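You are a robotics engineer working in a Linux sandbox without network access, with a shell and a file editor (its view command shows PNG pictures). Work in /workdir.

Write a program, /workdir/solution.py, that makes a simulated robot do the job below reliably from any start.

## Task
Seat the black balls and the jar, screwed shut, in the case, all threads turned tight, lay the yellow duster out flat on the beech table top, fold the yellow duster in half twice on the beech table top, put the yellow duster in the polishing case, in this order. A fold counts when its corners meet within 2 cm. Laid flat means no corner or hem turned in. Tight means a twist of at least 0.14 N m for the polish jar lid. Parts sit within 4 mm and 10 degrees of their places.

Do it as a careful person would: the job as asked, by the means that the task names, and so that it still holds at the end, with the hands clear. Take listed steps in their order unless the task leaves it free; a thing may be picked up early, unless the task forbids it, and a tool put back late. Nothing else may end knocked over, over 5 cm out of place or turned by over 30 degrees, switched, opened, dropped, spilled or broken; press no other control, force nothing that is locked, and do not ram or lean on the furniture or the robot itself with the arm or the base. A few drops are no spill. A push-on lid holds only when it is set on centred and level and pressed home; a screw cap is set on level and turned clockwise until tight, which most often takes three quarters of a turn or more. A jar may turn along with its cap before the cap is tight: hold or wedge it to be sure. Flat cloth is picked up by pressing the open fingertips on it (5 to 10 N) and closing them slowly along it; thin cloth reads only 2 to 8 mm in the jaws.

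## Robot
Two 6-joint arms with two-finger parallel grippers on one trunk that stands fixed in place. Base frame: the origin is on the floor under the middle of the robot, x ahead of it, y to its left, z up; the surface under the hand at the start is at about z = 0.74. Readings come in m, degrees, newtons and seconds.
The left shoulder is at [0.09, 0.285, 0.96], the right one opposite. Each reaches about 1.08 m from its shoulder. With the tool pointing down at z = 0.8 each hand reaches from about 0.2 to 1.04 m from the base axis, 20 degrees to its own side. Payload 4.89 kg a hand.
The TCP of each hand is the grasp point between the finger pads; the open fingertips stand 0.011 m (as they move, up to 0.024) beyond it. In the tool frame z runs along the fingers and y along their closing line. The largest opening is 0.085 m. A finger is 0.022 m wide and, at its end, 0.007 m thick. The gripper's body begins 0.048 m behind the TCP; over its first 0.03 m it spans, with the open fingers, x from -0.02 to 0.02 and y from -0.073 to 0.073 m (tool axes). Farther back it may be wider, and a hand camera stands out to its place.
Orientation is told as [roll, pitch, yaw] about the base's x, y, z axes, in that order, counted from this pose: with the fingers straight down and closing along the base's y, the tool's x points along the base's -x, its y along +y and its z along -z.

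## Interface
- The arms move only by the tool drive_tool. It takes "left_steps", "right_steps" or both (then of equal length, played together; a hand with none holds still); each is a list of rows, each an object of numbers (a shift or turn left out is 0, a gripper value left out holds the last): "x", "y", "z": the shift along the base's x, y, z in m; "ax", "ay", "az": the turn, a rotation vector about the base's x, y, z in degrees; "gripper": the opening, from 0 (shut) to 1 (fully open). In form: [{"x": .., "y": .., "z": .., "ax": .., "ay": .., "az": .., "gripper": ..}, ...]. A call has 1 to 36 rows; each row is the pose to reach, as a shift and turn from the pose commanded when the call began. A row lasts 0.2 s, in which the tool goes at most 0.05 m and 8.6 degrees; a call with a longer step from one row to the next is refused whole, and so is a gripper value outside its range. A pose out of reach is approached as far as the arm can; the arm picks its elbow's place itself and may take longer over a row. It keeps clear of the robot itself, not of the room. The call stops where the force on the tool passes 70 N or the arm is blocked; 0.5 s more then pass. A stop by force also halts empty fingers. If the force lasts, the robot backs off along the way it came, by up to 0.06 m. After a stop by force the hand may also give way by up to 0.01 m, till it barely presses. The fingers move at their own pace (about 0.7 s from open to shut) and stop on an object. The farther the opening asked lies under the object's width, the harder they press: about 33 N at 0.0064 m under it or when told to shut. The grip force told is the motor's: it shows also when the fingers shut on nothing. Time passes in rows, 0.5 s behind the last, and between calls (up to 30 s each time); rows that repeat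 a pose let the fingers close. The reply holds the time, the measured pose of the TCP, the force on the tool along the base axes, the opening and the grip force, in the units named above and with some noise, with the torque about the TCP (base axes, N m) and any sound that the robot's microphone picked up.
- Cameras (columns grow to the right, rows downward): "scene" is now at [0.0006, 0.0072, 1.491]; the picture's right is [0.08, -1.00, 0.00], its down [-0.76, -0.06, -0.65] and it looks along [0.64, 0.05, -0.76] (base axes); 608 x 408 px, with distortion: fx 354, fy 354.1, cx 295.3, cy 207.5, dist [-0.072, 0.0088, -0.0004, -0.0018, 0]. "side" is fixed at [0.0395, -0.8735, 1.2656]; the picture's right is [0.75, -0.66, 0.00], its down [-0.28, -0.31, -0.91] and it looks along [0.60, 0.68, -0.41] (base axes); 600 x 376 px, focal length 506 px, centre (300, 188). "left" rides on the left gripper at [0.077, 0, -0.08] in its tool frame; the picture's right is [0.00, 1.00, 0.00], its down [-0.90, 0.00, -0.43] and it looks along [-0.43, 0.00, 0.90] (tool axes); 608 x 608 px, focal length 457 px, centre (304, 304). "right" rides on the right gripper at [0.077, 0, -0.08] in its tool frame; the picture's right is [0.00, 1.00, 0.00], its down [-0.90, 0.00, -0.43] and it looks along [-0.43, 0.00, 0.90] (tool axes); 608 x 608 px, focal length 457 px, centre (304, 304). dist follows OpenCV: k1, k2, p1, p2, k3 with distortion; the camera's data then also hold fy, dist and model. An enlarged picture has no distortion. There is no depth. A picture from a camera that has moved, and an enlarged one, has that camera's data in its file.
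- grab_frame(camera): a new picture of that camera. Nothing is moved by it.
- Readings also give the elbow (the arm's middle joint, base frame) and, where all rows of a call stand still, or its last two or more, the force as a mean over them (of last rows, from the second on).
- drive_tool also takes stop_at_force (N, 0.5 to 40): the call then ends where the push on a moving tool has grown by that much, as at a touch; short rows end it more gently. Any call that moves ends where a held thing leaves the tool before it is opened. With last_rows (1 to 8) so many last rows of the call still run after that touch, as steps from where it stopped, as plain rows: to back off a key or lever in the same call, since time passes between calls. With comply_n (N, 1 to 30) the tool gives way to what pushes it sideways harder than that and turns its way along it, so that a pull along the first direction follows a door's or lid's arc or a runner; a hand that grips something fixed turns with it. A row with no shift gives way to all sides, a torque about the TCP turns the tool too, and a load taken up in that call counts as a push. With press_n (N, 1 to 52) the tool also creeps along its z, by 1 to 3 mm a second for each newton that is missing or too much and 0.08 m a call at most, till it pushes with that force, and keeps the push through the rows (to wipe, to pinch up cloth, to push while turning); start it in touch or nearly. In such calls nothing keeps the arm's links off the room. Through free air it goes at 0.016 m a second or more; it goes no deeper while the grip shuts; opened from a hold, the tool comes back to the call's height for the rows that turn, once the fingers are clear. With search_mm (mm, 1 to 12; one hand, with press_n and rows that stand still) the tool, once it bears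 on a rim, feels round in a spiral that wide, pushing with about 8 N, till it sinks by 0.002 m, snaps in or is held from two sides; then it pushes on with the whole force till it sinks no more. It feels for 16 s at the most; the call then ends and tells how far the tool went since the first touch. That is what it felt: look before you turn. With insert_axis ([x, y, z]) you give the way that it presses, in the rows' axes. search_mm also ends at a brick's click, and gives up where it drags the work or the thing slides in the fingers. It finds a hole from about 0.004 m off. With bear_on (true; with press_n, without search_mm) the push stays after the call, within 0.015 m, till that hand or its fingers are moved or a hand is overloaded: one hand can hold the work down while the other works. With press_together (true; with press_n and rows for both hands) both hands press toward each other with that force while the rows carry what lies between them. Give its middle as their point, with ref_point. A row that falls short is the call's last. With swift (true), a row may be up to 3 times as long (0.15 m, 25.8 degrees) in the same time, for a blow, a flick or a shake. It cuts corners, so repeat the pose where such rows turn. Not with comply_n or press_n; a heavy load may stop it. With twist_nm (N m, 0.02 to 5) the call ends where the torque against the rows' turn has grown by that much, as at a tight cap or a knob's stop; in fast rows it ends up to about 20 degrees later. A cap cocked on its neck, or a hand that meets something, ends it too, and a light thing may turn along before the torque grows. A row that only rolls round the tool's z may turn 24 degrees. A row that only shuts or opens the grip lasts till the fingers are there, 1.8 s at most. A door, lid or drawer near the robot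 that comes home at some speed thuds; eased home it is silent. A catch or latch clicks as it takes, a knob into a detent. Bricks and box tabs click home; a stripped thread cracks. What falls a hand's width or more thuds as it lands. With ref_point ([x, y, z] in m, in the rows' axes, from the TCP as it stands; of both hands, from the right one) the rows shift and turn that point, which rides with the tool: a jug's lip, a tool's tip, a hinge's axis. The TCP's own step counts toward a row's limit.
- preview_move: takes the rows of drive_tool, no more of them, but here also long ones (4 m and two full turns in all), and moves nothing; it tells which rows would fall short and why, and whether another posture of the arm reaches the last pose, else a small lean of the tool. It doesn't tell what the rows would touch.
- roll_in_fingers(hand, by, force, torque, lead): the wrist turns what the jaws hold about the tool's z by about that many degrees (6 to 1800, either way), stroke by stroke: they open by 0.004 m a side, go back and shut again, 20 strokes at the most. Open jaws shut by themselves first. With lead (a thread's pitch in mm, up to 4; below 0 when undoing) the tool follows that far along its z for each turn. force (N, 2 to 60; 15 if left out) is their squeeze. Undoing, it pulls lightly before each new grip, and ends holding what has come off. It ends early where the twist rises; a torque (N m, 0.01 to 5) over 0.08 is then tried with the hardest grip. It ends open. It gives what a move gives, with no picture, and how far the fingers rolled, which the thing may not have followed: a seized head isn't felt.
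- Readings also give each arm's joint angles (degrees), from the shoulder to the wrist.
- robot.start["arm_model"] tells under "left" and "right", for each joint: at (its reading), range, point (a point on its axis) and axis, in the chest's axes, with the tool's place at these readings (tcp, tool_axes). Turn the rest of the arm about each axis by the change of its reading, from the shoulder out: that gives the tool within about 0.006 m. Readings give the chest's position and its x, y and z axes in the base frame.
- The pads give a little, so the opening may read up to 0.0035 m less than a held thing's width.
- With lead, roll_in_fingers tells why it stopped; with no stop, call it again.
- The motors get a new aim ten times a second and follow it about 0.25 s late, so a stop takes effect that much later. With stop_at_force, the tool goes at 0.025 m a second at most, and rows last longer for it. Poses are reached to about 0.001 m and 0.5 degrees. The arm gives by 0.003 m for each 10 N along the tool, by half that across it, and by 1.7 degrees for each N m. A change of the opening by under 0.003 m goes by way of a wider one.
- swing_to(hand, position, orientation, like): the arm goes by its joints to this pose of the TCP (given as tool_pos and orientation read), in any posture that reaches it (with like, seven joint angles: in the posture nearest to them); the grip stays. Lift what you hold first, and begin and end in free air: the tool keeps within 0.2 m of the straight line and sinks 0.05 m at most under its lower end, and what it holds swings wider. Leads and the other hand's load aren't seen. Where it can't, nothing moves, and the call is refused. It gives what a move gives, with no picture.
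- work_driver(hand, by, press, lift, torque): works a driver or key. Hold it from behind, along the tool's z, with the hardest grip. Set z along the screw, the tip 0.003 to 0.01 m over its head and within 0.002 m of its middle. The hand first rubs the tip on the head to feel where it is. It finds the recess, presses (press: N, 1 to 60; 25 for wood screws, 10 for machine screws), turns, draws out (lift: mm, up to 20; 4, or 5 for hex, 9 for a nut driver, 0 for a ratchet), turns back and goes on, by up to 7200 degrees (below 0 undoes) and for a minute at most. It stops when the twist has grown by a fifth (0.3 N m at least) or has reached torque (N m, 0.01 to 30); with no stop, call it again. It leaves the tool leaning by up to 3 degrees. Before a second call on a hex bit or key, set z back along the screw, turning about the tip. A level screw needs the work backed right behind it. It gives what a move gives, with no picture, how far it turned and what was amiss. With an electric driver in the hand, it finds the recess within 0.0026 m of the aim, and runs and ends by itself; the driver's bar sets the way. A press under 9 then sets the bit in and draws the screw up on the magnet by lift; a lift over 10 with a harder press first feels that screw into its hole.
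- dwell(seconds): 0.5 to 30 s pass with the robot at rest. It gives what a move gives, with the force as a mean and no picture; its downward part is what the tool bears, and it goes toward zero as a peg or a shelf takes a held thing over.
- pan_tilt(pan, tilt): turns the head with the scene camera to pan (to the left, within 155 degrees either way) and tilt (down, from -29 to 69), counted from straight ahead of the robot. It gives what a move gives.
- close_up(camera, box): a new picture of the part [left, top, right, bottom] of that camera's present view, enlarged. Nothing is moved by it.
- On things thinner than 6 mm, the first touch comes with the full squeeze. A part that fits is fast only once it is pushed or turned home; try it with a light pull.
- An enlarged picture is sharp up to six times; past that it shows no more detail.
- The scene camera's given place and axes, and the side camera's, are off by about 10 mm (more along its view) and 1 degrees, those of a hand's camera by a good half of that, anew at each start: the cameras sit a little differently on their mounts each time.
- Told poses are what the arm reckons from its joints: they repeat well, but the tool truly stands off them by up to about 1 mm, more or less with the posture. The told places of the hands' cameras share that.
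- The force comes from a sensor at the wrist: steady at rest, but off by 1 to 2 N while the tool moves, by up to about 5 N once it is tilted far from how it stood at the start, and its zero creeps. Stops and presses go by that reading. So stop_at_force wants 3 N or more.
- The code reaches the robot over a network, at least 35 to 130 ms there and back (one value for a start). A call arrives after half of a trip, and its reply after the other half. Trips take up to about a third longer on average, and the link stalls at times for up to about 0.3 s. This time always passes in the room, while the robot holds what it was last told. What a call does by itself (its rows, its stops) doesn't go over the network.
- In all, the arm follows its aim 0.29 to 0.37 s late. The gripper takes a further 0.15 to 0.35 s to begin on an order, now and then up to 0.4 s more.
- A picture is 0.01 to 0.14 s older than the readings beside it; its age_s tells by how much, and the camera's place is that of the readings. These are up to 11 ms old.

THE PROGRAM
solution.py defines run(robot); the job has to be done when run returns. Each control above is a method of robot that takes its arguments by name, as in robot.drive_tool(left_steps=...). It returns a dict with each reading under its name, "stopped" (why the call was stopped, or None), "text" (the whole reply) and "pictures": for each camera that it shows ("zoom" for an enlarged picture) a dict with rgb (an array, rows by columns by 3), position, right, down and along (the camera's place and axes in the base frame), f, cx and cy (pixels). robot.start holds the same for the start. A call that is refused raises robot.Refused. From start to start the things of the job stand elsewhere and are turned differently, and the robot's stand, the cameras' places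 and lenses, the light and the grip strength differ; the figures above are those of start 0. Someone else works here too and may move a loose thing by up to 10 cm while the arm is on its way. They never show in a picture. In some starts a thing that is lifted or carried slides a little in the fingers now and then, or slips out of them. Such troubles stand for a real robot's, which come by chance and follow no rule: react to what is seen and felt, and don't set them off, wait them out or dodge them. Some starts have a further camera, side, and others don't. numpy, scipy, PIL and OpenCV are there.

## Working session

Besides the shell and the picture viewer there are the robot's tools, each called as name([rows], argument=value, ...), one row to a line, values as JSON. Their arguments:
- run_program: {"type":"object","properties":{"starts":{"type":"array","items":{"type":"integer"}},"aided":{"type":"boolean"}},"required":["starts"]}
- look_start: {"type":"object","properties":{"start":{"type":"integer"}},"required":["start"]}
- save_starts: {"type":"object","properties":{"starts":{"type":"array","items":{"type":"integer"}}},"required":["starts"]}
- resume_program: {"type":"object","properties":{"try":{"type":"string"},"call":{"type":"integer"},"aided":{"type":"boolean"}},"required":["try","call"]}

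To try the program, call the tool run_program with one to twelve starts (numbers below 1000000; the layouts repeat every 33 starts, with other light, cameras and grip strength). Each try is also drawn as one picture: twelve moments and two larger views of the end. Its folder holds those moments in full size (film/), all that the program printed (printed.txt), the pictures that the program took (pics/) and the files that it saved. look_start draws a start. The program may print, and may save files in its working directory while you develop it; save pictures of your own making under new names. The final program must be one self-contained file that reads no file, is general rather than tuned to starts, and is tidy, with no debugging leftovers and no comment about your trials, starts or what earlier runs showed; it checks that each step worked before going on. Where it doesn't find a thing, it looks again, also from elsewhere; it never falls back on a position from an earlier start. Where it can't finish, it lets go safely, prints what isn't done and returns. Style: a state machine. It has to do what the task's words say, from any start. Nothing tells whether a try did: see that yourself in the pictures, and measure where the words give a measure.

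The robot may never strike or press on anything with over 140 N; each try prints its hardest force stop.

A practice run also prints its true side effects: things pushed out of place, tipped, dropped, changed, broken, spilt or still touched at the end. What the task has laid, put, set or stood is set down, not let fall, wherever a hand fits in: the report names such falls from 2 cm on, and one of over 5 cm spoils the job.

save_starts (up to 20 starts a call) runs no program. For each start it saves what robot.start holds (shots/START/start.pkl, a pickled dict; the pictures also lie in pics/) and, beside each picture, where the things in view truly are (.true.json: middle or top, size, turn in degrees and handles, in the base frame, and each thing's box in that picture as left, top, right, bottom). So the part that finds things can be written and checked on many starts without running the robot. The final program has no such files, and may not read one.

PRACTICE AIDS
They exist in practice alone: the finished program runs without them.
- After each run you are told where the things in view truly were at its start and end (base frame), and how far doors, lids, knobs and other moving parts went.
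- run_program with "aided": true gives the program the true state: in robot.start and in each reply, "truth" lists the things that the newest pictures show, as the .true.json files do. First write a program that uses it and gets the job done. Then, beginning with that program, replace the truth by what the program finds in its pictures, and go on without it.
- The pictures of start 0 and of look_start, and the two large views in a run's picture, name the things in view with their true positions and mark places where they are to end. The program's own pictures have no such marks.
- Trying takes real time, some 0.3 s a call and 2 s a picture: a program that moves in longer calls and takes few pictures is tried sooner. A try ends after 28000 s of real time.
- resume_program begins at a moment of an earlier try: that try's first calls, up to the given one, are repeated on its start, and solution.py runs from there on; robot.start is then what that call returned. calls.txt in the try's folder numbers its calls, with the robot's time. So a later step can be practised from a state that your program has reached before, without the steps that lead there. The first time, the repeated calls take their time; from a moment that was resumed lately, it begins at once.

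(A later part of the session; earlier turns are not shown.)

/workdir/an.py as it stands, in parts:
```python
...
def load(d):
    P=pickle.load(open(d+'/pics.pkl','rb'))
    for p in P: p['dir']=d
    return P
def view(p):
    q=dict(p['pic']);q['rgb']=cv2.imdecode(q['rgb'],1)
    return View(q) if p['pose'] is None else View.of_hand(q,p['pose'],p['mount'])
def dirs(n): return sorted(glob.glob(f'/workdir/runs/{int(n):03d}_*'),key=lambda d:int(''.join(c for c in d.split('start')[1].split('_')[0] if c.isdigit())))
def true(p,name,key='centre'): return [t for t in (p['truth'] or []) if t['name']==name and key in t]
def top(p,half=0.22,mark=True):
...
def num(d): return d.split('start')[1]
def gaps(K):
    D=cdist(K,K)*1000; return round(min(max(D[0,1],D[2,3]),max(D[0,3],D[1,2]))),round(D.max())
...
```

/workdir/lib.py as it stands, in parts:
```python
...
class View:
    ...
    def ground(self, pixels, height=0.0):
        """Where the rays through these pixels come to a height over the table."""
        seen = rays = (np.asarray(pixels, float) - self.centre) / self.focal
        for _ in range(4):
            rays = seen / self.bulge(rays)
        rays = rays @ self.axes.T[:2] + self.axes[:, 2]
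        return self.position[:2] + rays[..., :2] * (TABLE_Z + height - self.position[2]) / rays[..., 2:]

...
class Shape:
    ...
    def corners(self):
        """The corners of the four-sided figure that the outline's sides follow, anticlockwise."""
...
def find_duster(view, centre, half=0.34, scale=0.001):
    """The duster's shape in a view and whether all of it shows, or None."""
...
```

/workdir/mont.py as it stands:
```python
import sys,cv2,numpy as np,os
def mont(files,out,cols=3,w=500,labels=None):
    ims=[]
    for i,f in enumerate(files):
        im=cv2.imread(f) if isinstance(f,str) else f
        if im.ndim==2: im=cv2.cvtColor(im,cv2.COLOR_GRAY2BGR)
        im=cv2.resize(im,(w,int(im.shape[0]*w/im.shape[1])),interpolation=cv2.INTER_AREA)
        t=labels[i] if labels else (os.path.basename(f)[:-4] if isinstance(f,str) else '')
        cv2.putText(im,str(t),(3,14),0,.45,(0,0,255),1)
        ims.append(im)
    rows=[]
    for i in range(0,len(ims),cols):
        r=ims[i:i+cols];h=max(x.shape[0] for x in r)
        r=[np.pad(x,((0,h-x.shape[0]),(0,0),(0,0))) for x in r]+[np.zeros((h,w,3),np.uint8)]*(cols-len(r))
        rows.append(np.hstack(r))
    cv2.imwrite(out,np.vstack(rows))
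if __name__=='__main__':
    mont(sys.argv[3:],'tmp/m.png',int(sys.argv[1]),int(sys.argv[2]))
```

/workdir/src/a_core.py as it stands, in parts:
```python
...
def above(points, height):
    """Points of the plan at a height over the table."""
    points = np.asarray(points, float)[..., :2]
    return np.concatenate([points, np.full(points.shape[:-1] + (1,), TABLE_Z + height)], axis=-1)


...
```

run_program(starts=[0,1,2,4,6,7,9,11,12,15,17,19], aided=true)

```text
start 0: the program ran to its end; ended at 897 s after 443 calls; force stops 0; side effects: none; picture: runs/022_start0/film.png
truly, at the start (base frame, m): polish jar middle [0.613, -0.04, 0.763], turned 111.0 degrees; black ball middle [0.502, -0.427, 0.746], turned -173.0 degrees; black ball middle [0.483, -0.158, 0.746], turned -74.0 degrees; polish jar lid middle [0.529, -0.025, 0.746], turned -83.0 degrees; yellow duster middle [0.62, 0.368, 0.761], its own corners [[0.603, 0.38, 0.742], [0.622, 0.272, 0.741], [0.582, 0.434, 0.767], [0.62, 0.468, 0.741]], 19% lying open; beech table top top [0.743, 0.08, 0.74], turned 90.0 degrees; polishing case top [0.679, -0.235, 0.745], turned -90.0 degrees; ball rest middle [0.517, -0.318, 0.744], turned 0.0 degrees; polishing case middle [0.713, -0.235, 0.75], turned -90.0 degrees; light switch rocker middle [1.034, 0.55, 1.143], turned to 7.0 degrees (shut -7.0, open 7.0)
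truly, at the end (base frame, m): polish jar middle [0.805, -0.236, 0.767], turned 89.0 degrees; black ball middle [0.806, -0.306, 0.762], turned -157.0 degrees; black ball middle [0.805, -0.166, 0.762], turned -90.0 degrees; polish jar lid middle [0.805, -0.236, 0.788], turned 169.0 degrees; yellow duster middle [0.686, -0.242, 0.753], its own corners [[0.616, -0.195, 0.748], [0.659, -0.15, 0.746], [0.653, -0.146, 0.746], [0.632, -0.17, 0.745]], 24% lying open; beech table top top [0.743, 0.08, 0.74], turned 90.0 degrees; polishing case top [0.679, -0.236, 0.745], turned -90.0 degrees; polishing case middle [0.713, -0.236, 0.75], turned -90.0 degrees; ball rest middle [0.517, -0.318, 0.744], turned 0.0 degrees
truly, parts that move: light switch rocker turns from -7 (shut) to 7 (open) degrees: 7 at the start, 7 to 7 on the way, 7 at the end

start 1: the program ran to its end; ended at 1124 s after 520 calls; force stops 0; side effects: none; picture: runs/022_start1/film.png
truly, at the start (base frame, m): polish jar middle [0.503, -0.173, 0.763], turned -91.0 degrees; black ball middle [0.511, -0.238, 0.751], turned -99.0 degrees; black ball middle [0.538, -0.333, 0.746], turned 11.0 degrees; polish jar lid middle [0.586, -0.031, 0.746], turned 66.0 degrees; yellow duster middle [0.674, 0.459, 0.762], its own corners [[0.671, 0.469, 0.741], [0.635, 0.357, 0.741], [0.63, 0.455, 0.789], [0.727, 0.56, 0.74]], 23% lying open; beech table top top [0.743, 0.08, 0.74], turned 90.0 degrees; polishing case top [0.679, -0.235, 0.745], turned -90.0 degrees; ball rest middle [0.507, -0.258, 0.744], turned -13.0 degrees; polishing case middle [0.713, -0.235, 0.75], turned -90.0 degrees; light switch rocker middle [1.034, 0.55, 1.143], turned to 7.0 degrees (shut -7.0, open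 7.0)
truly, at the end (base frame, m): polish jar middle [0.804, -0.236, 0.767], turned -152.0 degrees; black ball middle [0.804, -0.306, 0.762], turned -93.0 degrees; black ball middle [0.804, -0.165, 0.762], turned 9.0 degrees; polish jar lid middle [0.804, -0.236, 0.788], turned -56.0 degrees; yellow duster middle [0.677, -0.216, 0.752], its own corners [[0.613, -0.15, 0.759], [0.605, -0.175, 0.754], [0.627, -0.136, 0.778], [0.624, -0.148, 0.757]], 24% lying open; beech table top top [0.743, 0.08, 0.74], turned 90.0 degrees; polishing case top [0.678, -0.235, 0.745], turned -90.0 degrees; polishing case middle [0.712, -0.235, 0.75], turned -90.0 degrees; ball rest middle [0.507, -0.258, 0.744], turned -13.0 degrees
truly, parts that move: light switch rocker turns from -7 (shut) to 7 (open) degrees: 7 at the start, 7 to 7 on the way, 7 at the end

start 2: the program ran to its end; ended at 1183 s after 565 calls; force stops 0; side effects: none; picture: runs/022_start2/film.png
truly, at the start (base frame, m): polish jar middle [0.652, 0.035, 0.763], turned -136.0 degrees; black ball middle [0.548, -0.361, 0.746], turned 118.0 degrees; black ball middle [0.534, -0.095, 0.746], turned 177.0 degrees; polish jar lid middle [0.577, -0.165, 0.746], turned -103.0 degrees; yellow duster middle [0.786, 0.46, 0.76], its own corners [[0.779, 0.459, 0.741], [0.811, 0.339, 0.751], [0.754, 0.451, 0.801], [0.797, 0.587, 0.741]], 24% lying open; beech table top top [0.793, 0.13, 0.74], turned 90.0 degrees; polishing case top [0.729, -0.185, 0.745], turned -90.0 degrees; ball rest middle [0.567, -0.268, 0.744], turned 0.0 degrees; polishing case middle [0.763, -0.185, 0.75], turned -90.0 degrees
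truly, at the end (base frame, m): polish jar middle [0.857, -0.197, 0.767], turned -149.0 degrees; black ball middle [0.86, -0.267, 0.762], turned 129.0 degrees; black ball middle [0.854, -0.127, 0.762], turned 166.0 degrees; polish jar lid middle [0.857, -0.197, 0.788], turned 153.0 degrees; yellow duster middle [0.721, -0.188, 0.751], its own corners [[0.733, -0.084, 0.767], [0.807, -0.146, 0.75], [0.808, -0.131, 0.75], [0.722, -0.088, 0.761]], 29% lying open; beech table top top [0.793, 0.13, 0.74], turned 90.0 degrees; polishing case top [0.731, -0.203, 0.745], turned -88.0 degrees; polishing case middle [0.765, -0.201, 0.75], turned -88.0 degrees; ball rest middle [0.567, -0.268, 0.744], turned 0.0 degrees
truly, parts that move: light switch rocker turns from -7 (shut) to 7 (open) degrees: 7 at the start, 7 to 7 on the way, 7 at the end

start 4: the program ran to its end; ended at 995 s after 470 calls; force stops 0; side effects: none; picture: runs/022_start4/film.png
truly, at the start (base frame, m): polish jar middle [0.598, -0.414, 0.763], turned -132.0 degrees; black ball middle [0.524, -0.089, 0.746], turned 78.0 degrees; black ball middle [0.668, -0.42, 0.746], turned 67.0 degrees; polish jar lid middle [0.566, -0.218, 0.746], turned -69.0 degrees; yellow duster middle [0.774, 0.408, 0.76], its own corners [[0.772, 0.415, 0.741], [0.726, 0.313, 0.741], [0.751, 0.429, 0.785], [0.846, 0.535, 0.741]], 23% lying open; beech table top top [0.793, 0.08, 0.74], turned 90.0 degrees; polishing case top [0.729, -0.235, 0.745], turned -90.0 degrees; ball rest middle [0.567, -0.318, 0.744], turned 0.0 degrees; polishing case middle [0.763, -0.235, 0.75], turned -90.0 degrees
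truly, at the end (base frame, m): polish jar middle [0.856, -0.235, 0.767], turned -92.0 degrees; black ball middle [0.855, -0.165, 0.762], turned 83.0 degrees; polish jar lid middle [0.856, -0.235, 0.788], turned -170.0 degrees; yellow duster middle [0.712, 0.103, 0.741], its own corners [[0.559, 0.245, 0.741], [0.579, -0.048, 0.741], [0.863, -0.038, 0.741], [0.847, 0.244, 0.741]], 97% lying open; beech table top top [0.793, 0.08, 0.74], turned 90.0 degrees; polishing case top [0.73, -0.235, 0.745], turned -90.0 degrees; polishing case middle [0.764, -0.235, 0.75], turned -90.0 degrees; ball rest middle [0.567, -0.318, 0.744], turned 0.0 degrees
truly, parts that move: light switch rocker turns from -7 (shut) to 7 (open) degrees: 7 at the start, 7 to 7 on the way, 7 at the end

start 6: the program ran to its end; ended at 929 s after 438 calls; force stops 0; side effects: none; picture: runs/022_start6/film.png
truly, at the start (base frame, m): polish jar middle [0.471, -0.128, 0.763], turned -101.0 degrees; black ball middle [0.476, -0.289, 0.746], turned 142.0 degrees; black ball middle [0.468, -0.212, 0.746], turned -122.0 degrees; polish jar lid middle [0.5, -0.565, 0.746], turned 164.0 degrees; yellow duster middle [0.647, 0.259, 0.761], its own corners [[0.683, 0.241, 0.741], [0.658, 0.166, 0.741], [0.585, 0.265, 0.764], [0.681, 0.401, 0.741]], 23% lying open; beech table top top [0.693, -0.02, 0.74], turned 90.0 degrees; polishing case top [0.629, -0.335, 0.745], turned -90.0 degrees; ball rest middle [0.467, -0.418, 0.744], turned 0.0 degrees; polishing case middle [0.663, -0.335, 0.75], turned -90.0 degrees
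truly, at the end (base frame, m): polish jar middle [0.753, -0.346, 0.767], turned -149.0 degrees; black ball middle [0.75, -0.276, 0.762], turned 138.0 degrees; black ball middle [0.756, -0.417, 0.762], turned -126.0 degrees; polish jar lid middle [0.753, -0.346, 0.788], turned 120.0 degrees; yellow duster middle [0.636, -0.327, 0.752], its own corners [[0.674, -0.226, 0.755], [0.714, -0.321, 0.768], [0.722, -0.279, 0.761], [0.639, -0.229, 0.742]], 32% lying open; beech table top top [0.693, -0.02, 0.74], turned 90.0 degrees; polishing case top [0.627, -0.352, 0.745], turned -88.0 degrees; polishing case middle [0.661, -0.35, 0.75], turned -88.0 degrees; ball rest middle [0.467, -0.418, 0.744], turned 0.0 degrees
truly, parts that move: light switch rocker turns from -7 (shut) to 7 (open) degrees: 7 at the start, 7 to 7 on the way, 7 at the end

start 7: the program ran to its end; ended at 945 s after 468 calls; force stops 0; side effects: none; picture: runs/022_start7/film.png
truly, at the start (base frame, m): polish jar middle [0.464, -0.13, 0.762], turned 63.0 degrees; black ball middle [0.507, -0.438, 0.746], turned -16.0 degrees; black ball middle [0.533, -0.221, 0.746], turned 129.0 degrees; polish jar lid middle [0.666, -0.063, 0.746], turned 150.0 degrees; yellow duster middle [0.69, 0.392, 0.757], its own corners [[0.688, 0.4, 0.741], [0.64, 0.299, 0.742], [0.712, 0.32, 0.741], [0.771, 0.489, 0.741]], 28% lying open; beech table top top [0.743, 0.03, 0.74], turned 90.0 degrees; polishing case top [0.679, -0.285, 0.745], turned -90.0 degrees; ball rest middle [0.517, -0.368, 0.744], turned 0.0 degrees; polishing case middle [0.713, -0.285, 0.75], turned -90.0 degrees
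truly, at the end (base frame, m): polish jar middle [0.858, -0.297, 0.767], turned 25.0 degrees; black ball middle [0.861, -0.227, 0.762], turned 69.0 degrees; black ball middle [0.854, -0.367, 0.762], turned 111.0 degrees; polish jar lid middle [0.858, -0.297, 0.788], turned 29.0 degrees; yellow duster middle [0.734, -0.291, 0.75], its own corners [[0.674, -0.214, 0.75], [0.684, -0.213, 0.75], [0.676, -0.214, 0.755], [0.666, -0.228, 0.748]], 25% lying open; beech table top top [0.743, 0.03, 0.74], turned 90.0 degrees; polishing case top [0.732, -0.29, 0.745], turned -93.0 degrees; polishing case middle [0.766, -0.292, 0.75], turned -93.0 degrees; ball rest middle [0.517, -0.368, 0.744], turned 0.0 degrees

start 9: the program ran to its end; ended at 1058 s after 492 calls; force stops 0; side effects: none; picture: runs/022_start9/film.png
truly, at the start (base frame, m): polish jar middle [0.52, -0.039, 0.763], turned -142.0 degrees; black ball middle [0.553, -0.45, 0.746], turned -70.0 degrees; black ball middle [0.497, -0.233, 0.746], turned 177.0 degrees; polish jar lid middle [0.487, -0.127, 0.746], turned 172.0 degrees; yellow duster middle [0.693, 0.479, 0.753], its own corners [[0.721, 0.483, 0.741], [0.749, 0.377, 0.742], [0.618, 0.484, 0.742], [0.691, 0.62, 0.741]], 24% lying open; beech table top top [0.743, 0.08, 0.74], turned 90.0 degrees; polishing case top [0.679, -0.235, 0.745], turned -90.0 degrees; ball rest middle [0.517, -0.318, 0.744], turned 0.0 degrees; polishing case middle [0.713, -0.235, 0.75], turned -90.0 degrees
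truly, at the end (base frame, m): polish jar middle [0.805, -0.244, 0.767], turned -149.0 degrees; black ball middle [0.808, -0.314, 0.762], turned -59.0 degrees; black ball middle [0.802, -0.175, 0.762], turned 174.0 degrees; polish jar lid middle [0.805, -0.244, 0.788], turned 68.0 degrees; yellow duster middle [0.684, -0.246, 0.75], its own corners [[0.66, -0.154, 0.756], [0.661, -0.152, 0.756], [0.615, -0.171, 0.749], [0.598, -0.216, 0.761]], 29% lying open; beech table top top [0.743, 0.08, 0.74], turned 90.0 degrees; polishing case top [0.679, -0.249, 0.745], turned -88.0 degrees; polishing case middle [0.713, -0.248, 0.75], turned -88.0 degrees; ball rest middle [0.517, -0.318, 0.744], turned 0.0 degrees
truly, parts that move: light switch rocker turns from -7 (shut) to 7 (open) degrees: 7 at the start, 7 to 7 on the way, 7 at the end

start 11: the program ran to its end; ended at 1124 s after 499 calls; force stops 0; side effects: none; picture: runs/022_start11/film.png
truly, at the start (base frame, m): polish jar middle [0.616, -0.112, 0.763], turned -168.0 degrees; black ball middle [0.707, -0.429, 0.746], turned 105.0 degrees; polish jar lid middle [0.506, -0.157, 0.746], turned 79.0 degrees; yellow duster middle [0.645, 0.368, 0.762], its own corners [[0.639, 0.385, 0.741], [0.628, 0.271, 0.741], [0.617, 0.367, 0.775], [0.66, 0.478, 0.741]], 20% lying open; beech table top top [0.743, 0.03, 0.74], turned 90.0 degrees; polishing case top [0.679, -0.285, 0.745], turned -90.0 degrees; ball rest middle [0.517, -0.368, 0.744], turned 0.0 degrees; polishing case middle [0.713, -0.285, 0.75], turned -90.0 degrees
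truly, at the end (base frame, m): polish jar middle [0.806, -0.285, 0.767], turned 148.0 degrees; polish jar lid middle [0.806, -0.285, 0.788], turned -28.0 degrees; yellow duster middle [0.688, 0.089, 0.742], its own corners [[0.829, 0.236, 0.741], [0.837, -0.038, 0.741], [0.548, -0.049, 0.754], [0.548, 0.223, 0.753]], 95% lying open; beech table top top [0.743, 0.03, 0.74], turned 90.0 degrees; polishing case top [0.68, -0.285, 0.745], turned -90.0 degrees; polishing case middle [0.714, -0.285, 0.75], turned -90.0 degrees
truly, parts that move: light switch rocker turns from -7 (shut) to 7 (open) degrees: 7 at the start, 7 to 7 on the way, 7 at the end

start 12: the program ran to its end; ended at 1284 s after 573 calls; force stops 0; side effects: none; picture: runs/022_start12/film.png
truly, at the start (base frame, m): polish jar middle [0.708, -0.464, 0.763], turned -115.0 degrees; black ball middle [0.599, -0.207, 0.746], turned -95.0 degrees; black ball middle [0.578, -0.326, 0.751], turned -79.0 degrees; polish jar lid middle [0.672, -0.104, 0.746], turned -151.0 degrees; yellow duster middle [0.776, 0.351, 0.762], its own corners [[0.786, 0.357, 0.74], [0.767, 0.25, 0.742], [0.723, 0.362, 0.765], [0.825, 0.466, 0.741]], 23% lying open; beech table top top [0.793, 0.03, 0.74], turned 90.0 degrees; polishing case top [0.729, -0.285, 0.745], turned -90.0 degrees; ball rest middle [0.571, -0.306, 0.744], turned 23.0 degrees; polishing case middle [0.763, -0.285, 0.75], turned -90.0 degrees
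truly, at the end (base frame, m): polish jar middle [0.853, -0.295, 0.767], turned -89.0 degrees; black ball middle [0.855, -0.366, 0.762], turned -79.0 degrees; black ball middle [0.851, -0.225, 0.762], turned -51.0 degrees; polish jar lid middle [0.853, -0.295, 0.788], turned 109.0 degrees; yellow duster middle [0.719, -0.299, 0.749], its own corners [[0.623, -0.28, 0.765], [0.664, -0.221, 0.747], [0.662, -0.221, 0.746], [0.639, -0.245, 0.746]], 29% lying open; beech table top top [0.793, 0.03, 0.74], turned 90.0 degrees; polishing case top [0.727, -0.3, 0.745], turned -88.0 degrees; ball rest middle [0.571, -0.306, 0.744], turned 23.0 degrees; polishing case middle [0.761, -0.298, 0.75], turned -88.0 degrees
truly, parts that move: light switch rocker turns from -7 (shut) to 7 (open) degrees: 7 at the start, 7 to 7 on the way, 7 at the end

start 15: the program ran to its end; ended at 1023 s after 487 calls; force stops 0; side effects: none; picture: runs/022_start15/film.png
truly, at the start (base frame, m): polish jar middle [0.626, -0.123, 0.763], turned -27.0 degrees; black ball middle [0.566, -0.197, 0.746], turned -170.0 degrees; black ball middle [0.529, -0.377, 0.746], turned 72.0 degrees; polish jar lid middle [0.577, -0.311, 0.746], turned -80.0 degrees; yellow duster middle [0.78, 0.345, 0.76], its own corners [[0.792, 0.341, 0.741], [0.752, 0.249, 0.741], [0.805, 0.297, 0.767], [0.78, 0.471, 0.741]], 22% lying open; beech table top top [0.793, -0.02, 0.74], turned 90.0 degrees; polishing case top [0.729, -0.335, 0.745], turned -90.0 degrees; ball rest middle [0.567, -0.418, 0.744], turned 0.0 degrees; polishing case middle [0.763, -0.335, 0.75], turned -90.0 degrees
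truly, at the end (base frame, m): polish jar middle [0.855, -0.342, 0.767], turned -30.0 degrees; black ball middle [0.857, -0.412, 0.762], turned 161.0 degrees; black ball middle [0.852, -0.272, 0.762], turned 94.0 degrees; polish jar lid middle [0.855, -0.342, 0.788], turned -169.0 degrees; yellow duster middle [0.734, -0.341, 0.752], its own corners [[0.784, -0.267, 0.768], [0.807, -0.296, 0.75], [0.822, -0.296, 0.746], [0.781, -0.27, 0.762]], 23% lying open; beech table top top [0.793, -0.02, 0.74], turned 90.0 degrees; polishing case top [0.729, -0.346, 0.745], turned -88.0 degrees; polishing case middle [0.763, -0.345, 0.75], turned -88.0 degrees; ball rest middle [0.567, -0.418, 0.744], turned 0.0 degrees

start 17: the program ran to its end; ended at 932 s after 464 calls; force stops 0; side effects: none; picture: runs/022_start17/film.png
truly, at the start (base frame, m): polish jar middle [0.478, -0.107, 0.763], turned -27.0 degrees; black ball middle [0.58, -0.449, 0.746], turned 155.0 degrees; black ball middle [0.386, -0.229, 0.746], turned -108.0 degrees; polish jar lid middle [0.432, -0.193, 0.746], turned -94.0 degrees; yellow duster middle [0.577, 0.387, 0.759], its own corners [[0.575, 0.401, 0.741], [0.506, 0.304, 0.741], [0.671, 0.345, 0.741], [0.618, 0.496, 0.741]], 28% lying open; beech table top top [0.643, 0.03, 0.74], turned 90.0 degrees; polishing case top [0.579, -0.285, 0.745], turned -90.0 degrees; polishing case middle [0.613, -0.285, 0.75], turned -90.0 degrees; ball rest middle [0.417, -0.368, 0.744], turned 0.0 degrees
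truly, at the end (base frame, m): polish jar middle [0.705, -0.291, 0.767], turned -31.0 degrees; black ball middle [0.704, -0.222, 0.762], turned -180.0 degrees; black ball middle [0.707, -0.362, 0.762], turned -107.0 degrees; polish jar lid middle [0.705, -0.291, 0.788], turned 162.0 degrees; yellow duster middle [0.58, -0.281, 0.753], its own corners [[0.487, -0.248, 0.746], [0.504, -0.217, 0.756], [0.577, -0.197, 0.76], [0.546, -0.198, 0.745]], 25% lying open; beech table top top [0.643, 0.03, 0.74], turned 90.0 degrees; polishing case top [0.579, -0.294, 0.745], turned -89.0 degrees; polishing case middle [0.613, -0.294, 0.75], turned -89.0 degrees; ball rest middle [0.417, -0.368, 0.744], turned 0.0 degrees
truly, parts that move: light switch rocker turns from -7 (shut) to 7 (open) degrees: 7 at the start, 7 to 7 on the way, 7 at the end

start 19: the program ran to its end; ended at 1366 s after 708 calls; force stops 0; side effects: none; picture: runs/022_start19/film.png
truly, at the start (base frame, m): polish jar middle [0.557, -0.103, 0.763], turned 0.0 degrees; black ball middle [0.532, -0.26, 0.746], turned 7.0 degrees; black ball middle [0.478, -0.421, 0.746], turned 87.0 degrees; polish jar lid middle [0.559, -0.474, 0.746], turned -26.0 degrees; yellow duster middle [0.682, 0.378, 0.756], its own corners [[0.704, 0.382, 0.741], [0.728, 0.291, 0.741], [0.626, 0.34, 0.747], [0.683, 0.527, 0.741]], 24% lying open; beech table top top [0.743, 0.03, 0.74], turned 90.0 degrees; polishing case top [0.679, -0.285, 0.745], turned -90.0 degrees; ball rest middle [0.517, -0.368, 0.744], turned 0.0 degrees; polishing case middle [0.713, -0.285, 0.75], turned -90.0 degrees; light switch rocker middle [1.033, 0.5, 1.143], turned to 7.0 degrees (shut -7.0, open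 7.0)
truly, at the end (base frame, m): polish jar middle [0.733, -0.333, 0.766], turned -70.0 degrees; black ball middle [0.804, -0.217, 0.762], turned 7.0 degrees; black ball middle [0.805, -0.357, 0.762], turned 73.0 degrees; polish jar lid middle [0.805, -0.288, 0.751], turned -15.0 degrees; yellow duster middle [0.678, -0.277, 0.752], its own corners [[0.727, -0.195, 0.757], [0.738, -0.203, 0.749], [0.745, -0.225, 0.754], [0.744, -0.23, 0.746]], 23% lying open; beech table top top [0.743, 0.03, 0.74], turned 90.0 degrees; polishing case top [0.679, -0.289, 0.745], turned -89.0 degrees; polishing case middle [0.713, -0.288, 0.75], turned -89.0 degrees; ball rest middle [0.517, -0.368, 0.744], turned 0.0 degrees
truly, parts that move: light switch rocker turns from -7 (shut) to 7 (open) degrees: 7 at the start, 7 to 7 on the way, 7 at the end; door lever turns from 0 (shut) to 40 (open) degrees: -0 at the start, -0 to -0 on the way, -0 at the end
FAILED seat_jar
FAILED screw_lid
```

```bash
cd /workdir; cat >> an.py <<'E'
def seq(n,keep=lambda s:True,cols=17,w=115,half=0.19,sel=None):
    ims=[];lab=[]
    for d in dirs(n):
        if not os.path.exists(d+'/pics.pkl') or sel and int(num(d)) not in sel: continue
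        P=[p for p in load(d) if p['tag']=='duster' and keep(p)]
        r=[top(p,half) for p in P];l=[]
        for i,p in enumerate(P):
            op=p.get('op','')
            l.append((num(d)+' ' if i==0 else '')+(p.get('variant','pair')+'f'*bool(p.get('flips'))+'s'*('stretch' in p) if op=='pair' else op)+'!'*('setback' in p)+'L'*(min(p.get('widths2',[1]))<.0007))
        k=-len(r)%cols;ims+=r+[np.zeros((10,10,3),'u1')]*k;lab+=l+['']*k
    mont(ims,'tmp/m.png',cols,w,lab)
E
python3 - <<'E'
from an import *
seq(22,lambda p:p['step'][0]=='s')
for d in dirs(22):
    for p in load(d):
        if 'stretch' in p: s=p['stretch']; print(num(d),p['step'],round(s[0],3),round(s[1],3),s[2] and s[2][:30],np.round(s[3],0).tolist(),p['widths'],p['widths2'])
E
```

```text
0 s1 0.035 0.035 None [[0.0, -1.0, 0.0], [-1.0, 1.0, 0.0]] [0.002, 0.0023] [0.002, 0.0023]
0 s3 0.013 0.012 None [[0.0, -1.0, 1.0], [-1.0, 1.0, 0.0]] [0.002, 0.002] [0.002, 0.002]
1 s4 0.017 0.015 stopped in row 5 (left hand):  [[-0.0, -2.0, -0.0], [-1.0, 1.0, -1.0]] [0.0012, 0.0021] [0.0007, 0.0021]
2 s4 0.031 0.014 stopped in row 6 (right hand): [[-1.0, -2.0, -0.0], [-2.0, 2.0, -0.0]] [0.0017, 0.0017] [0.002, 0.0017]
2 s12 0.042 0.009 stopped in row 5 (right hand): [[-0.0, -1.0, -0.0], [-2.0, 1.0, 0.0]] [0.002, 0.002] [0.002, 0.002]
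4 s11 0.011 0.006 stopped in row 3 (left hand):  [[-0.0, -1.0, 0.0], [-1.0, 0.0, -0.0]] [0.0048, 0.0019] [0.0026, 0.0019]
9 s1 0.074 0.075 None [[-1.0, -1.0, 0.0], [-1.0, -1.0, -0.0]] [0.0029, 0.002] [0.0029, 0.002]
9 s4 0.018 0.018 None [[-1.0, -0.0, 0.0], [-0.0, -1.0, -0.0]] [0.0016, 0.0013] [0.002, 0.0013]
11 s3 0.012 0.011 None [[1.0, -1.0, 0.0], [-1.0, 1.0, 0.0]] [0.0015, 0.002] [0.0012, 0.002]
12 s12 0.039 0.011 stopped in row 5 (left hand):  [[0.0, -2.0, -0.0], [0.0, 0.0, -1.0]] [0.0021, 0.0018] [0.0021, 0.0018]
15 s2 0.062 0.062 None [[2.0, 1.0, 0.0], [0.0, -0.0, -2.0]] [0.002, 0.002] [0.002, 0.002]
15 s7 0.115 0.007 stopped in row 5 (right hand): [[1.0, -0.0, -0.0], [1.0, 1.0, -2.0]] [0.0023, 0.002] [0.0023, 0.002]
17 s4 0.032 0.032 None [[1.0, -0.0, 0.0], [-1.0, 1.0, -1.0]] [0.0019, 0.0019] [0.0019, 0.0019]
```

View /workdir/tmp/m.png

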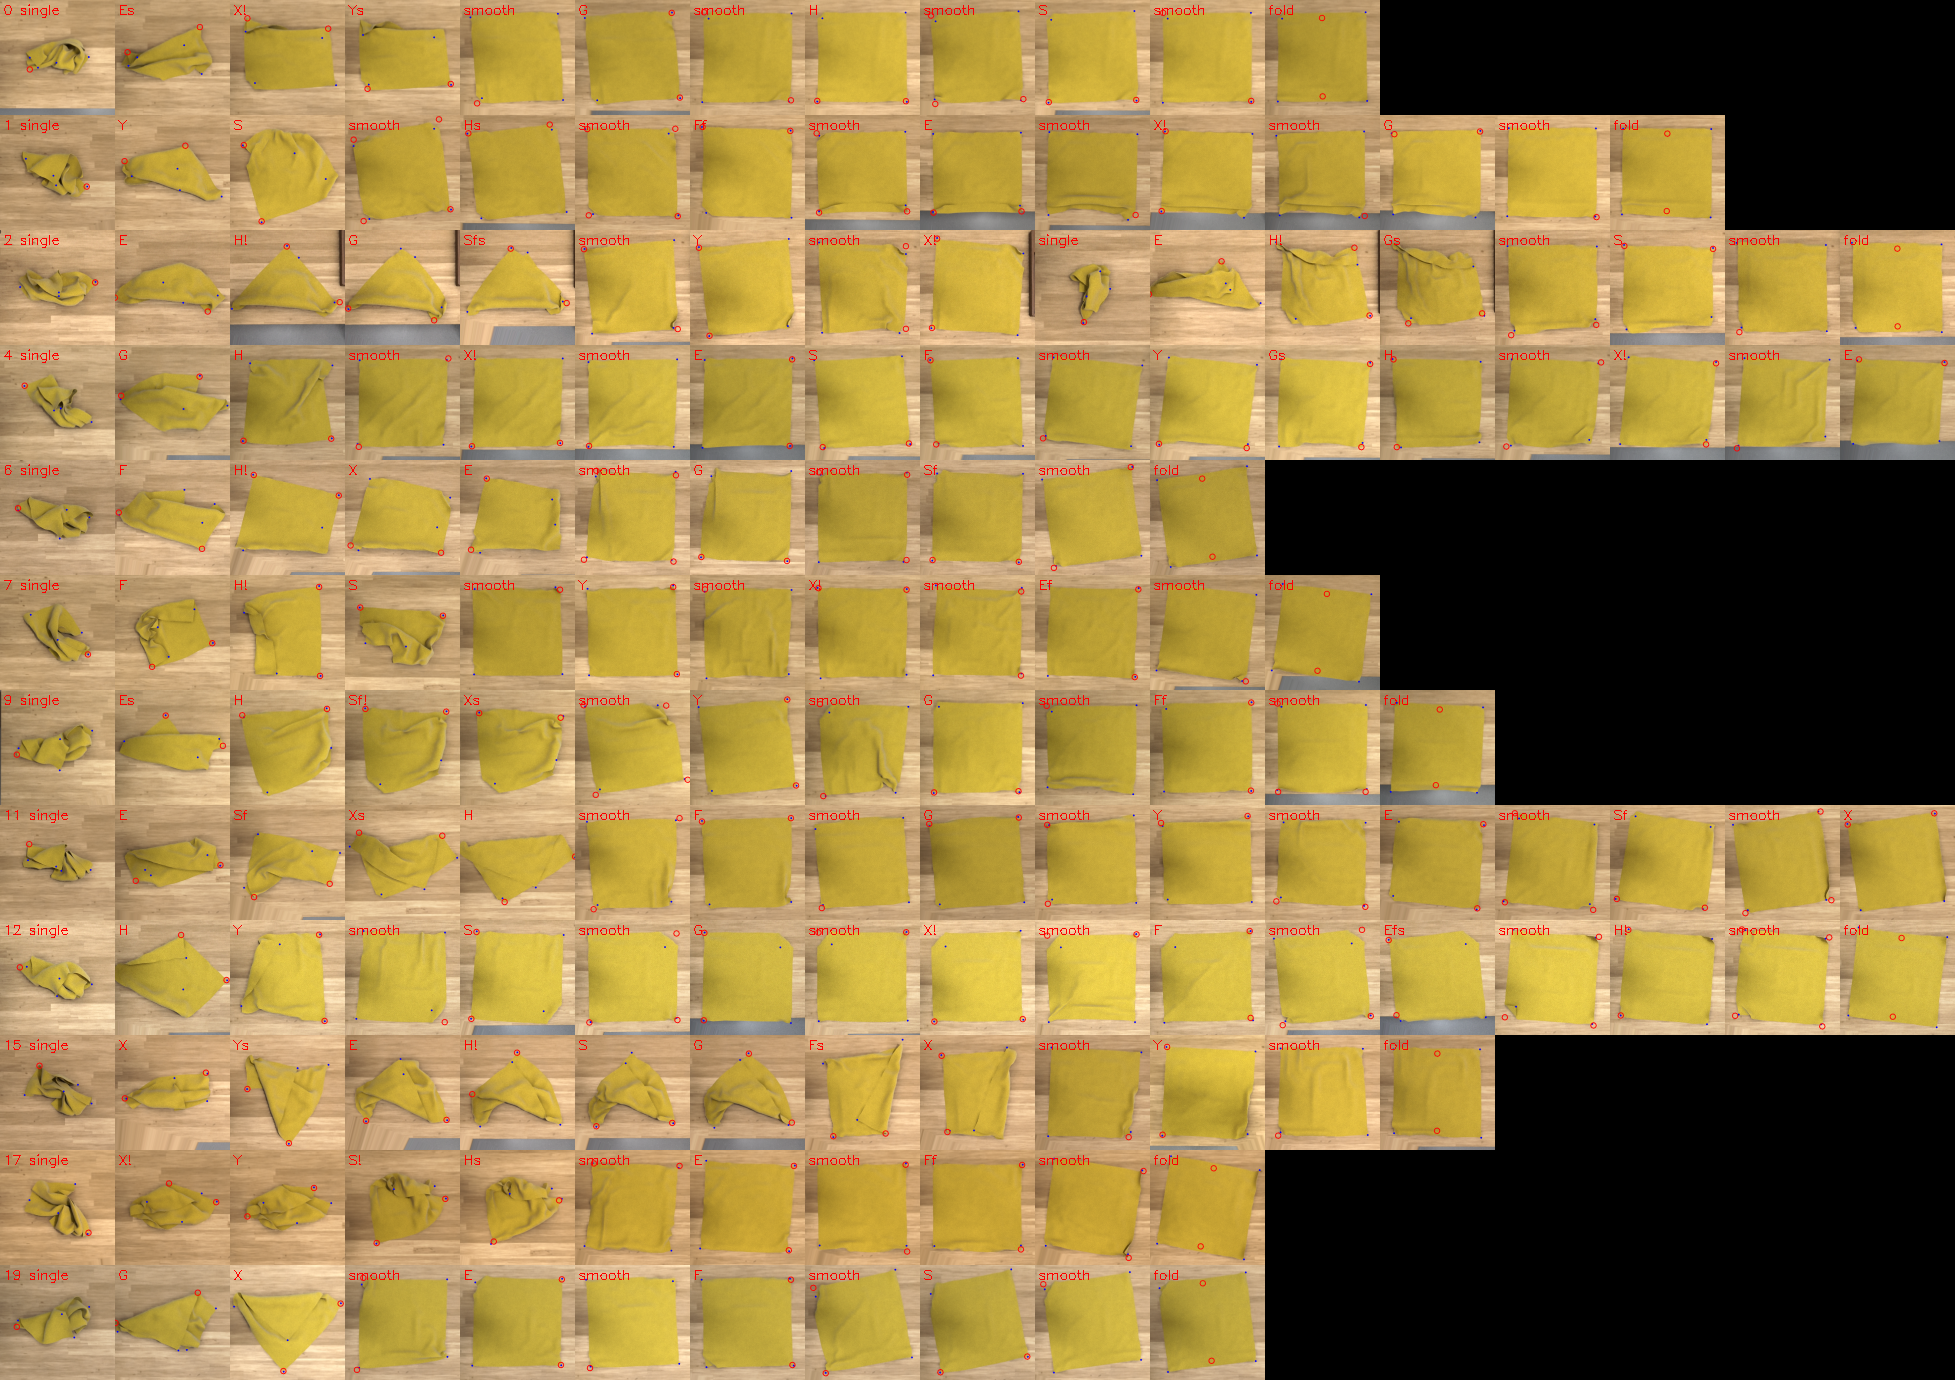

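```bash
cd /workdir; cat >> an.py <<'E'
def K_(p): t=true(p,'yellow duster'); return np.array(t[0]['own_corners']) if t else np.zeros((4,3))
def shape_(p): v=view(p); return find_duster(v,v.ground([304,226]))
E
python3 - <<'E'
from an import *
import collections
S=collections.defaultdict(list); M=collections.defaultdict(list); SM=[]
def errs(p):
    s=shape_(p);K=K_(p)
    if s.cover<.85: return None
    return cdist(K,above(s.corners(),0.001)).min(1)*1000
for d in dirs(22):
    P=[p for p in load(d) if p['tag']=='duster']
    for a,b in zip(P,P[1:]):
        if a.get('op')=='pair':
            M[a['variant']]+=[w>.0007 for w in a.get('widths',[])]
            D=cdist(a['picks'],K_(a)[:,:2]); e=errs(b)
            if 'setback' not in a and e is not None:
                S[a['variant']+'f'*a['flips']]+=[round(e[r.argmin()]) for r in D if r.min()<.012]
        if a.get('op')=='smooth':
            i=cdist(a['picks'],K_(a)[:,:2]).argmin(1); SM+=[(round(errs(a)[j]),round(errs(b)[j])) for j in i]
    print(num(d),[(p['step'],gaps(K_(p))[p['step']!='f1'],gaps(K_(p)[:,:2])[p['step']!='f1']) for p in P if p['step'][0]!='s'],[(p['widths'],np.round(p.get('way',0)).tolist()) for p in P if p.get('op') in('fold','drag')])
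for k in sorted(S): print(k,sorted(S[k]))
print({k:(sum(v),len(v)) for k,v in M.items()}); print(sorted(SM))
seq(22,lambda p:p['step'][0]!='s' and p['step']!='f3' or p.get('op')=='fold',cols=4,w=150,half=.17)
im=cv2.imread('tmp/m.png');h=750;cv2.imwrite('tmp/m.png',cv2.resize(np.hstack([im[:h],im[h:2*h]]),None,fx=1.3,fy=1.3))
E
```

```text
0 [('f1', 27, 27), ('f2', 45, 45), ('f3', 46, 46), ('in', 62, 62)] [([0.002, 0.0029], [0.0, -1.0]), ([0.0072, 0.002], [-1.0, 0.0]), ([0.0032], 0)]
1 [('f1', 10, 5), ('f2', 27, 27), ('f3', 27, 27), ('in', 51, 45)] [([0.0023, 0.0021], [-0.0, -1.0]), ([0.0032, 0.0037], [-1.0, 0.0]), ([0.0037], 0)]
2 [('f1', 34, 33), ('f2', 96, 96), ('f3', 100, 100), ('in', 103, 103)] [([0.002, 0.002], [-0.0, 1.0]), ([0.0025, 0.0092], [-1.0, -0.0]), ([0.0028], 0)]
4 [] []
6 [('f1', 16, 8), ('f2', 114, 114), ('f3', 112, 112), ('in', 122, 119)] [([0.0025, 0.0021], [-0.0, 1.0]), ([0.004, 0.0021], [-1.0, -0.0]), ([0.0015], 0)]
7 [('f1', 7, 5), ('f2', 37, 37), ('f3', 38, 38), ('in', 24, 23)] [([0.002, 0.002], [-0.0, -1.0]), ([0.0041, 0.0024], [-1.0, 0.0]), ([0.0041], 0)]
9 [('f1', 19, 9), ('f2', 95, 94), ('f3', 94, 94), ('in', 90, 90)] [([0.002, 0.002], [-0.0, -1.0]), ([0.0095, 0.0029], [-1.0, 0.0]), ([0.0056], 0)]
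11 [] []
12 [('f1', 9, 6), ('f2', 75, 75), ('f3', 75, 75), ('in', 74, 72)] [([0.0021, 0.0021], [-0.0, -1.0]), ([0.0021, 0.0024], [-1.0, 0.0]), ([0.0059], 0)]
15 [('f1', 35, 30), ('f2', 55, 52), ('f3', 55, 53), ('in', 53, 49)] [([0.002, 0.002], [0.0, 1.0]), ([0.0029, 0.0096], [-1.0, -0.0]), ([0.004], 0)]
17 [('f1', 10, 6), ('f2', 69, 67), ('f3', 73, 70), ('in', 104, 103)] [([0.0019, 0.0019], [-0.0, -1.0]), ([0.0019, 0.0024], [-1.0, 0.0]), ([0.0091], 0)]
19 [('f1', 18, 17), ('f2', 47, 47), ('f3', 47, 47), ('in', 40, 39)] [([0.0021, 0.0021], [-0.0, 1.0]), ([0.0048, 0.0032], [-1.0, -0.0]), ([0.0032], 0)]
E [2, 3, 9, 12, 13, 13, 13, 20, 22, 24]
Ef [7, 10, 17]
F [3, 9, 10, 12, 12, 12, 19, 19]
Ff [9, 15, 17, 22, 30]
G [2, 2, 4, 6, 6, 7, 8, 9, 9, 9, 9, 10, 11, 15, 19, 35]
H [3, 8, 9, 11, 13, 15, 16, 17, 17]
S [0, 1, 2, 4, 7, 7, 8, 8, 11, 14, 15, 17, 21, 33]
Sf [3, 4, 6, 12, 19]
X [5, 11, 12, 15, 18, 29]
Y [2, 3, 4, 5, 5, 8, 9, 9, 9, 9, 10, 12, 22, 26]
{np.str_('E'): (28, 28), np.str_('X'): (21, 28), np.str_('Y'): (22, 22), np.str_('G'): (24, 24), np.str_('H'): (23, 28), np.str_('S'): (26, 28), np.str_('F'): (20, 20)}
[(6, 6), (7, 1), (7, 3), (8, 2), (8, 2), (8, 6), (8, 8), (8, 11), (9, 2), (9, 4), (9, 7), (9, 7), (9, 9), (9, 10), (10, 6), (10, 9), (10, 10), (10, 18), (11, 5), (11, 9), (11, 12), (11, 18), (12, 4), (12, 5), (12, 5), (12, 8), (12, 8), (12, 10), (12, 15), (13, 6), (13, 6), (13, 9), (13, 11), (13, 12), (13, 16), (14, 9), (14, 12), (14, 12), (14, 12), (14, 13), (14, 13), (14, 14), (15, 6), (15, 9), (15, 9), (15, 14), (15, 16), (16, 4), (17, 6), (17, 8), (17, 9), (17, 11), (17, 14), (17, 15), (17, 16), (17, 18), (17, 18), (18, 17), (18, 18), (18, 21), (19, 15), (19, 19), (19, 24), (20, 18), (20, 18), (20, 19), (20, 20), (21, 5), (21, 8), (21, 13), (21, 20), (22, 11), (22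, 14), (22, 19), (22, 21), (22, 23), (23, 21), (23, 21), (23, 22), (24, 8), (24, 21), (24, 22), (25, 5), (25, 20), (26, 7), (26, 23), (26, 23), (28, 18), (28, 28), (29, 6), (30, 27), (30, 30), (32, 27), (33, 21), (33, 24), (38, 24), (38, 37), (39, 39), (47, 23), (54, 27), (56, 56), (57, 60), (58, 57), (58, 59), (59, 59)]
```

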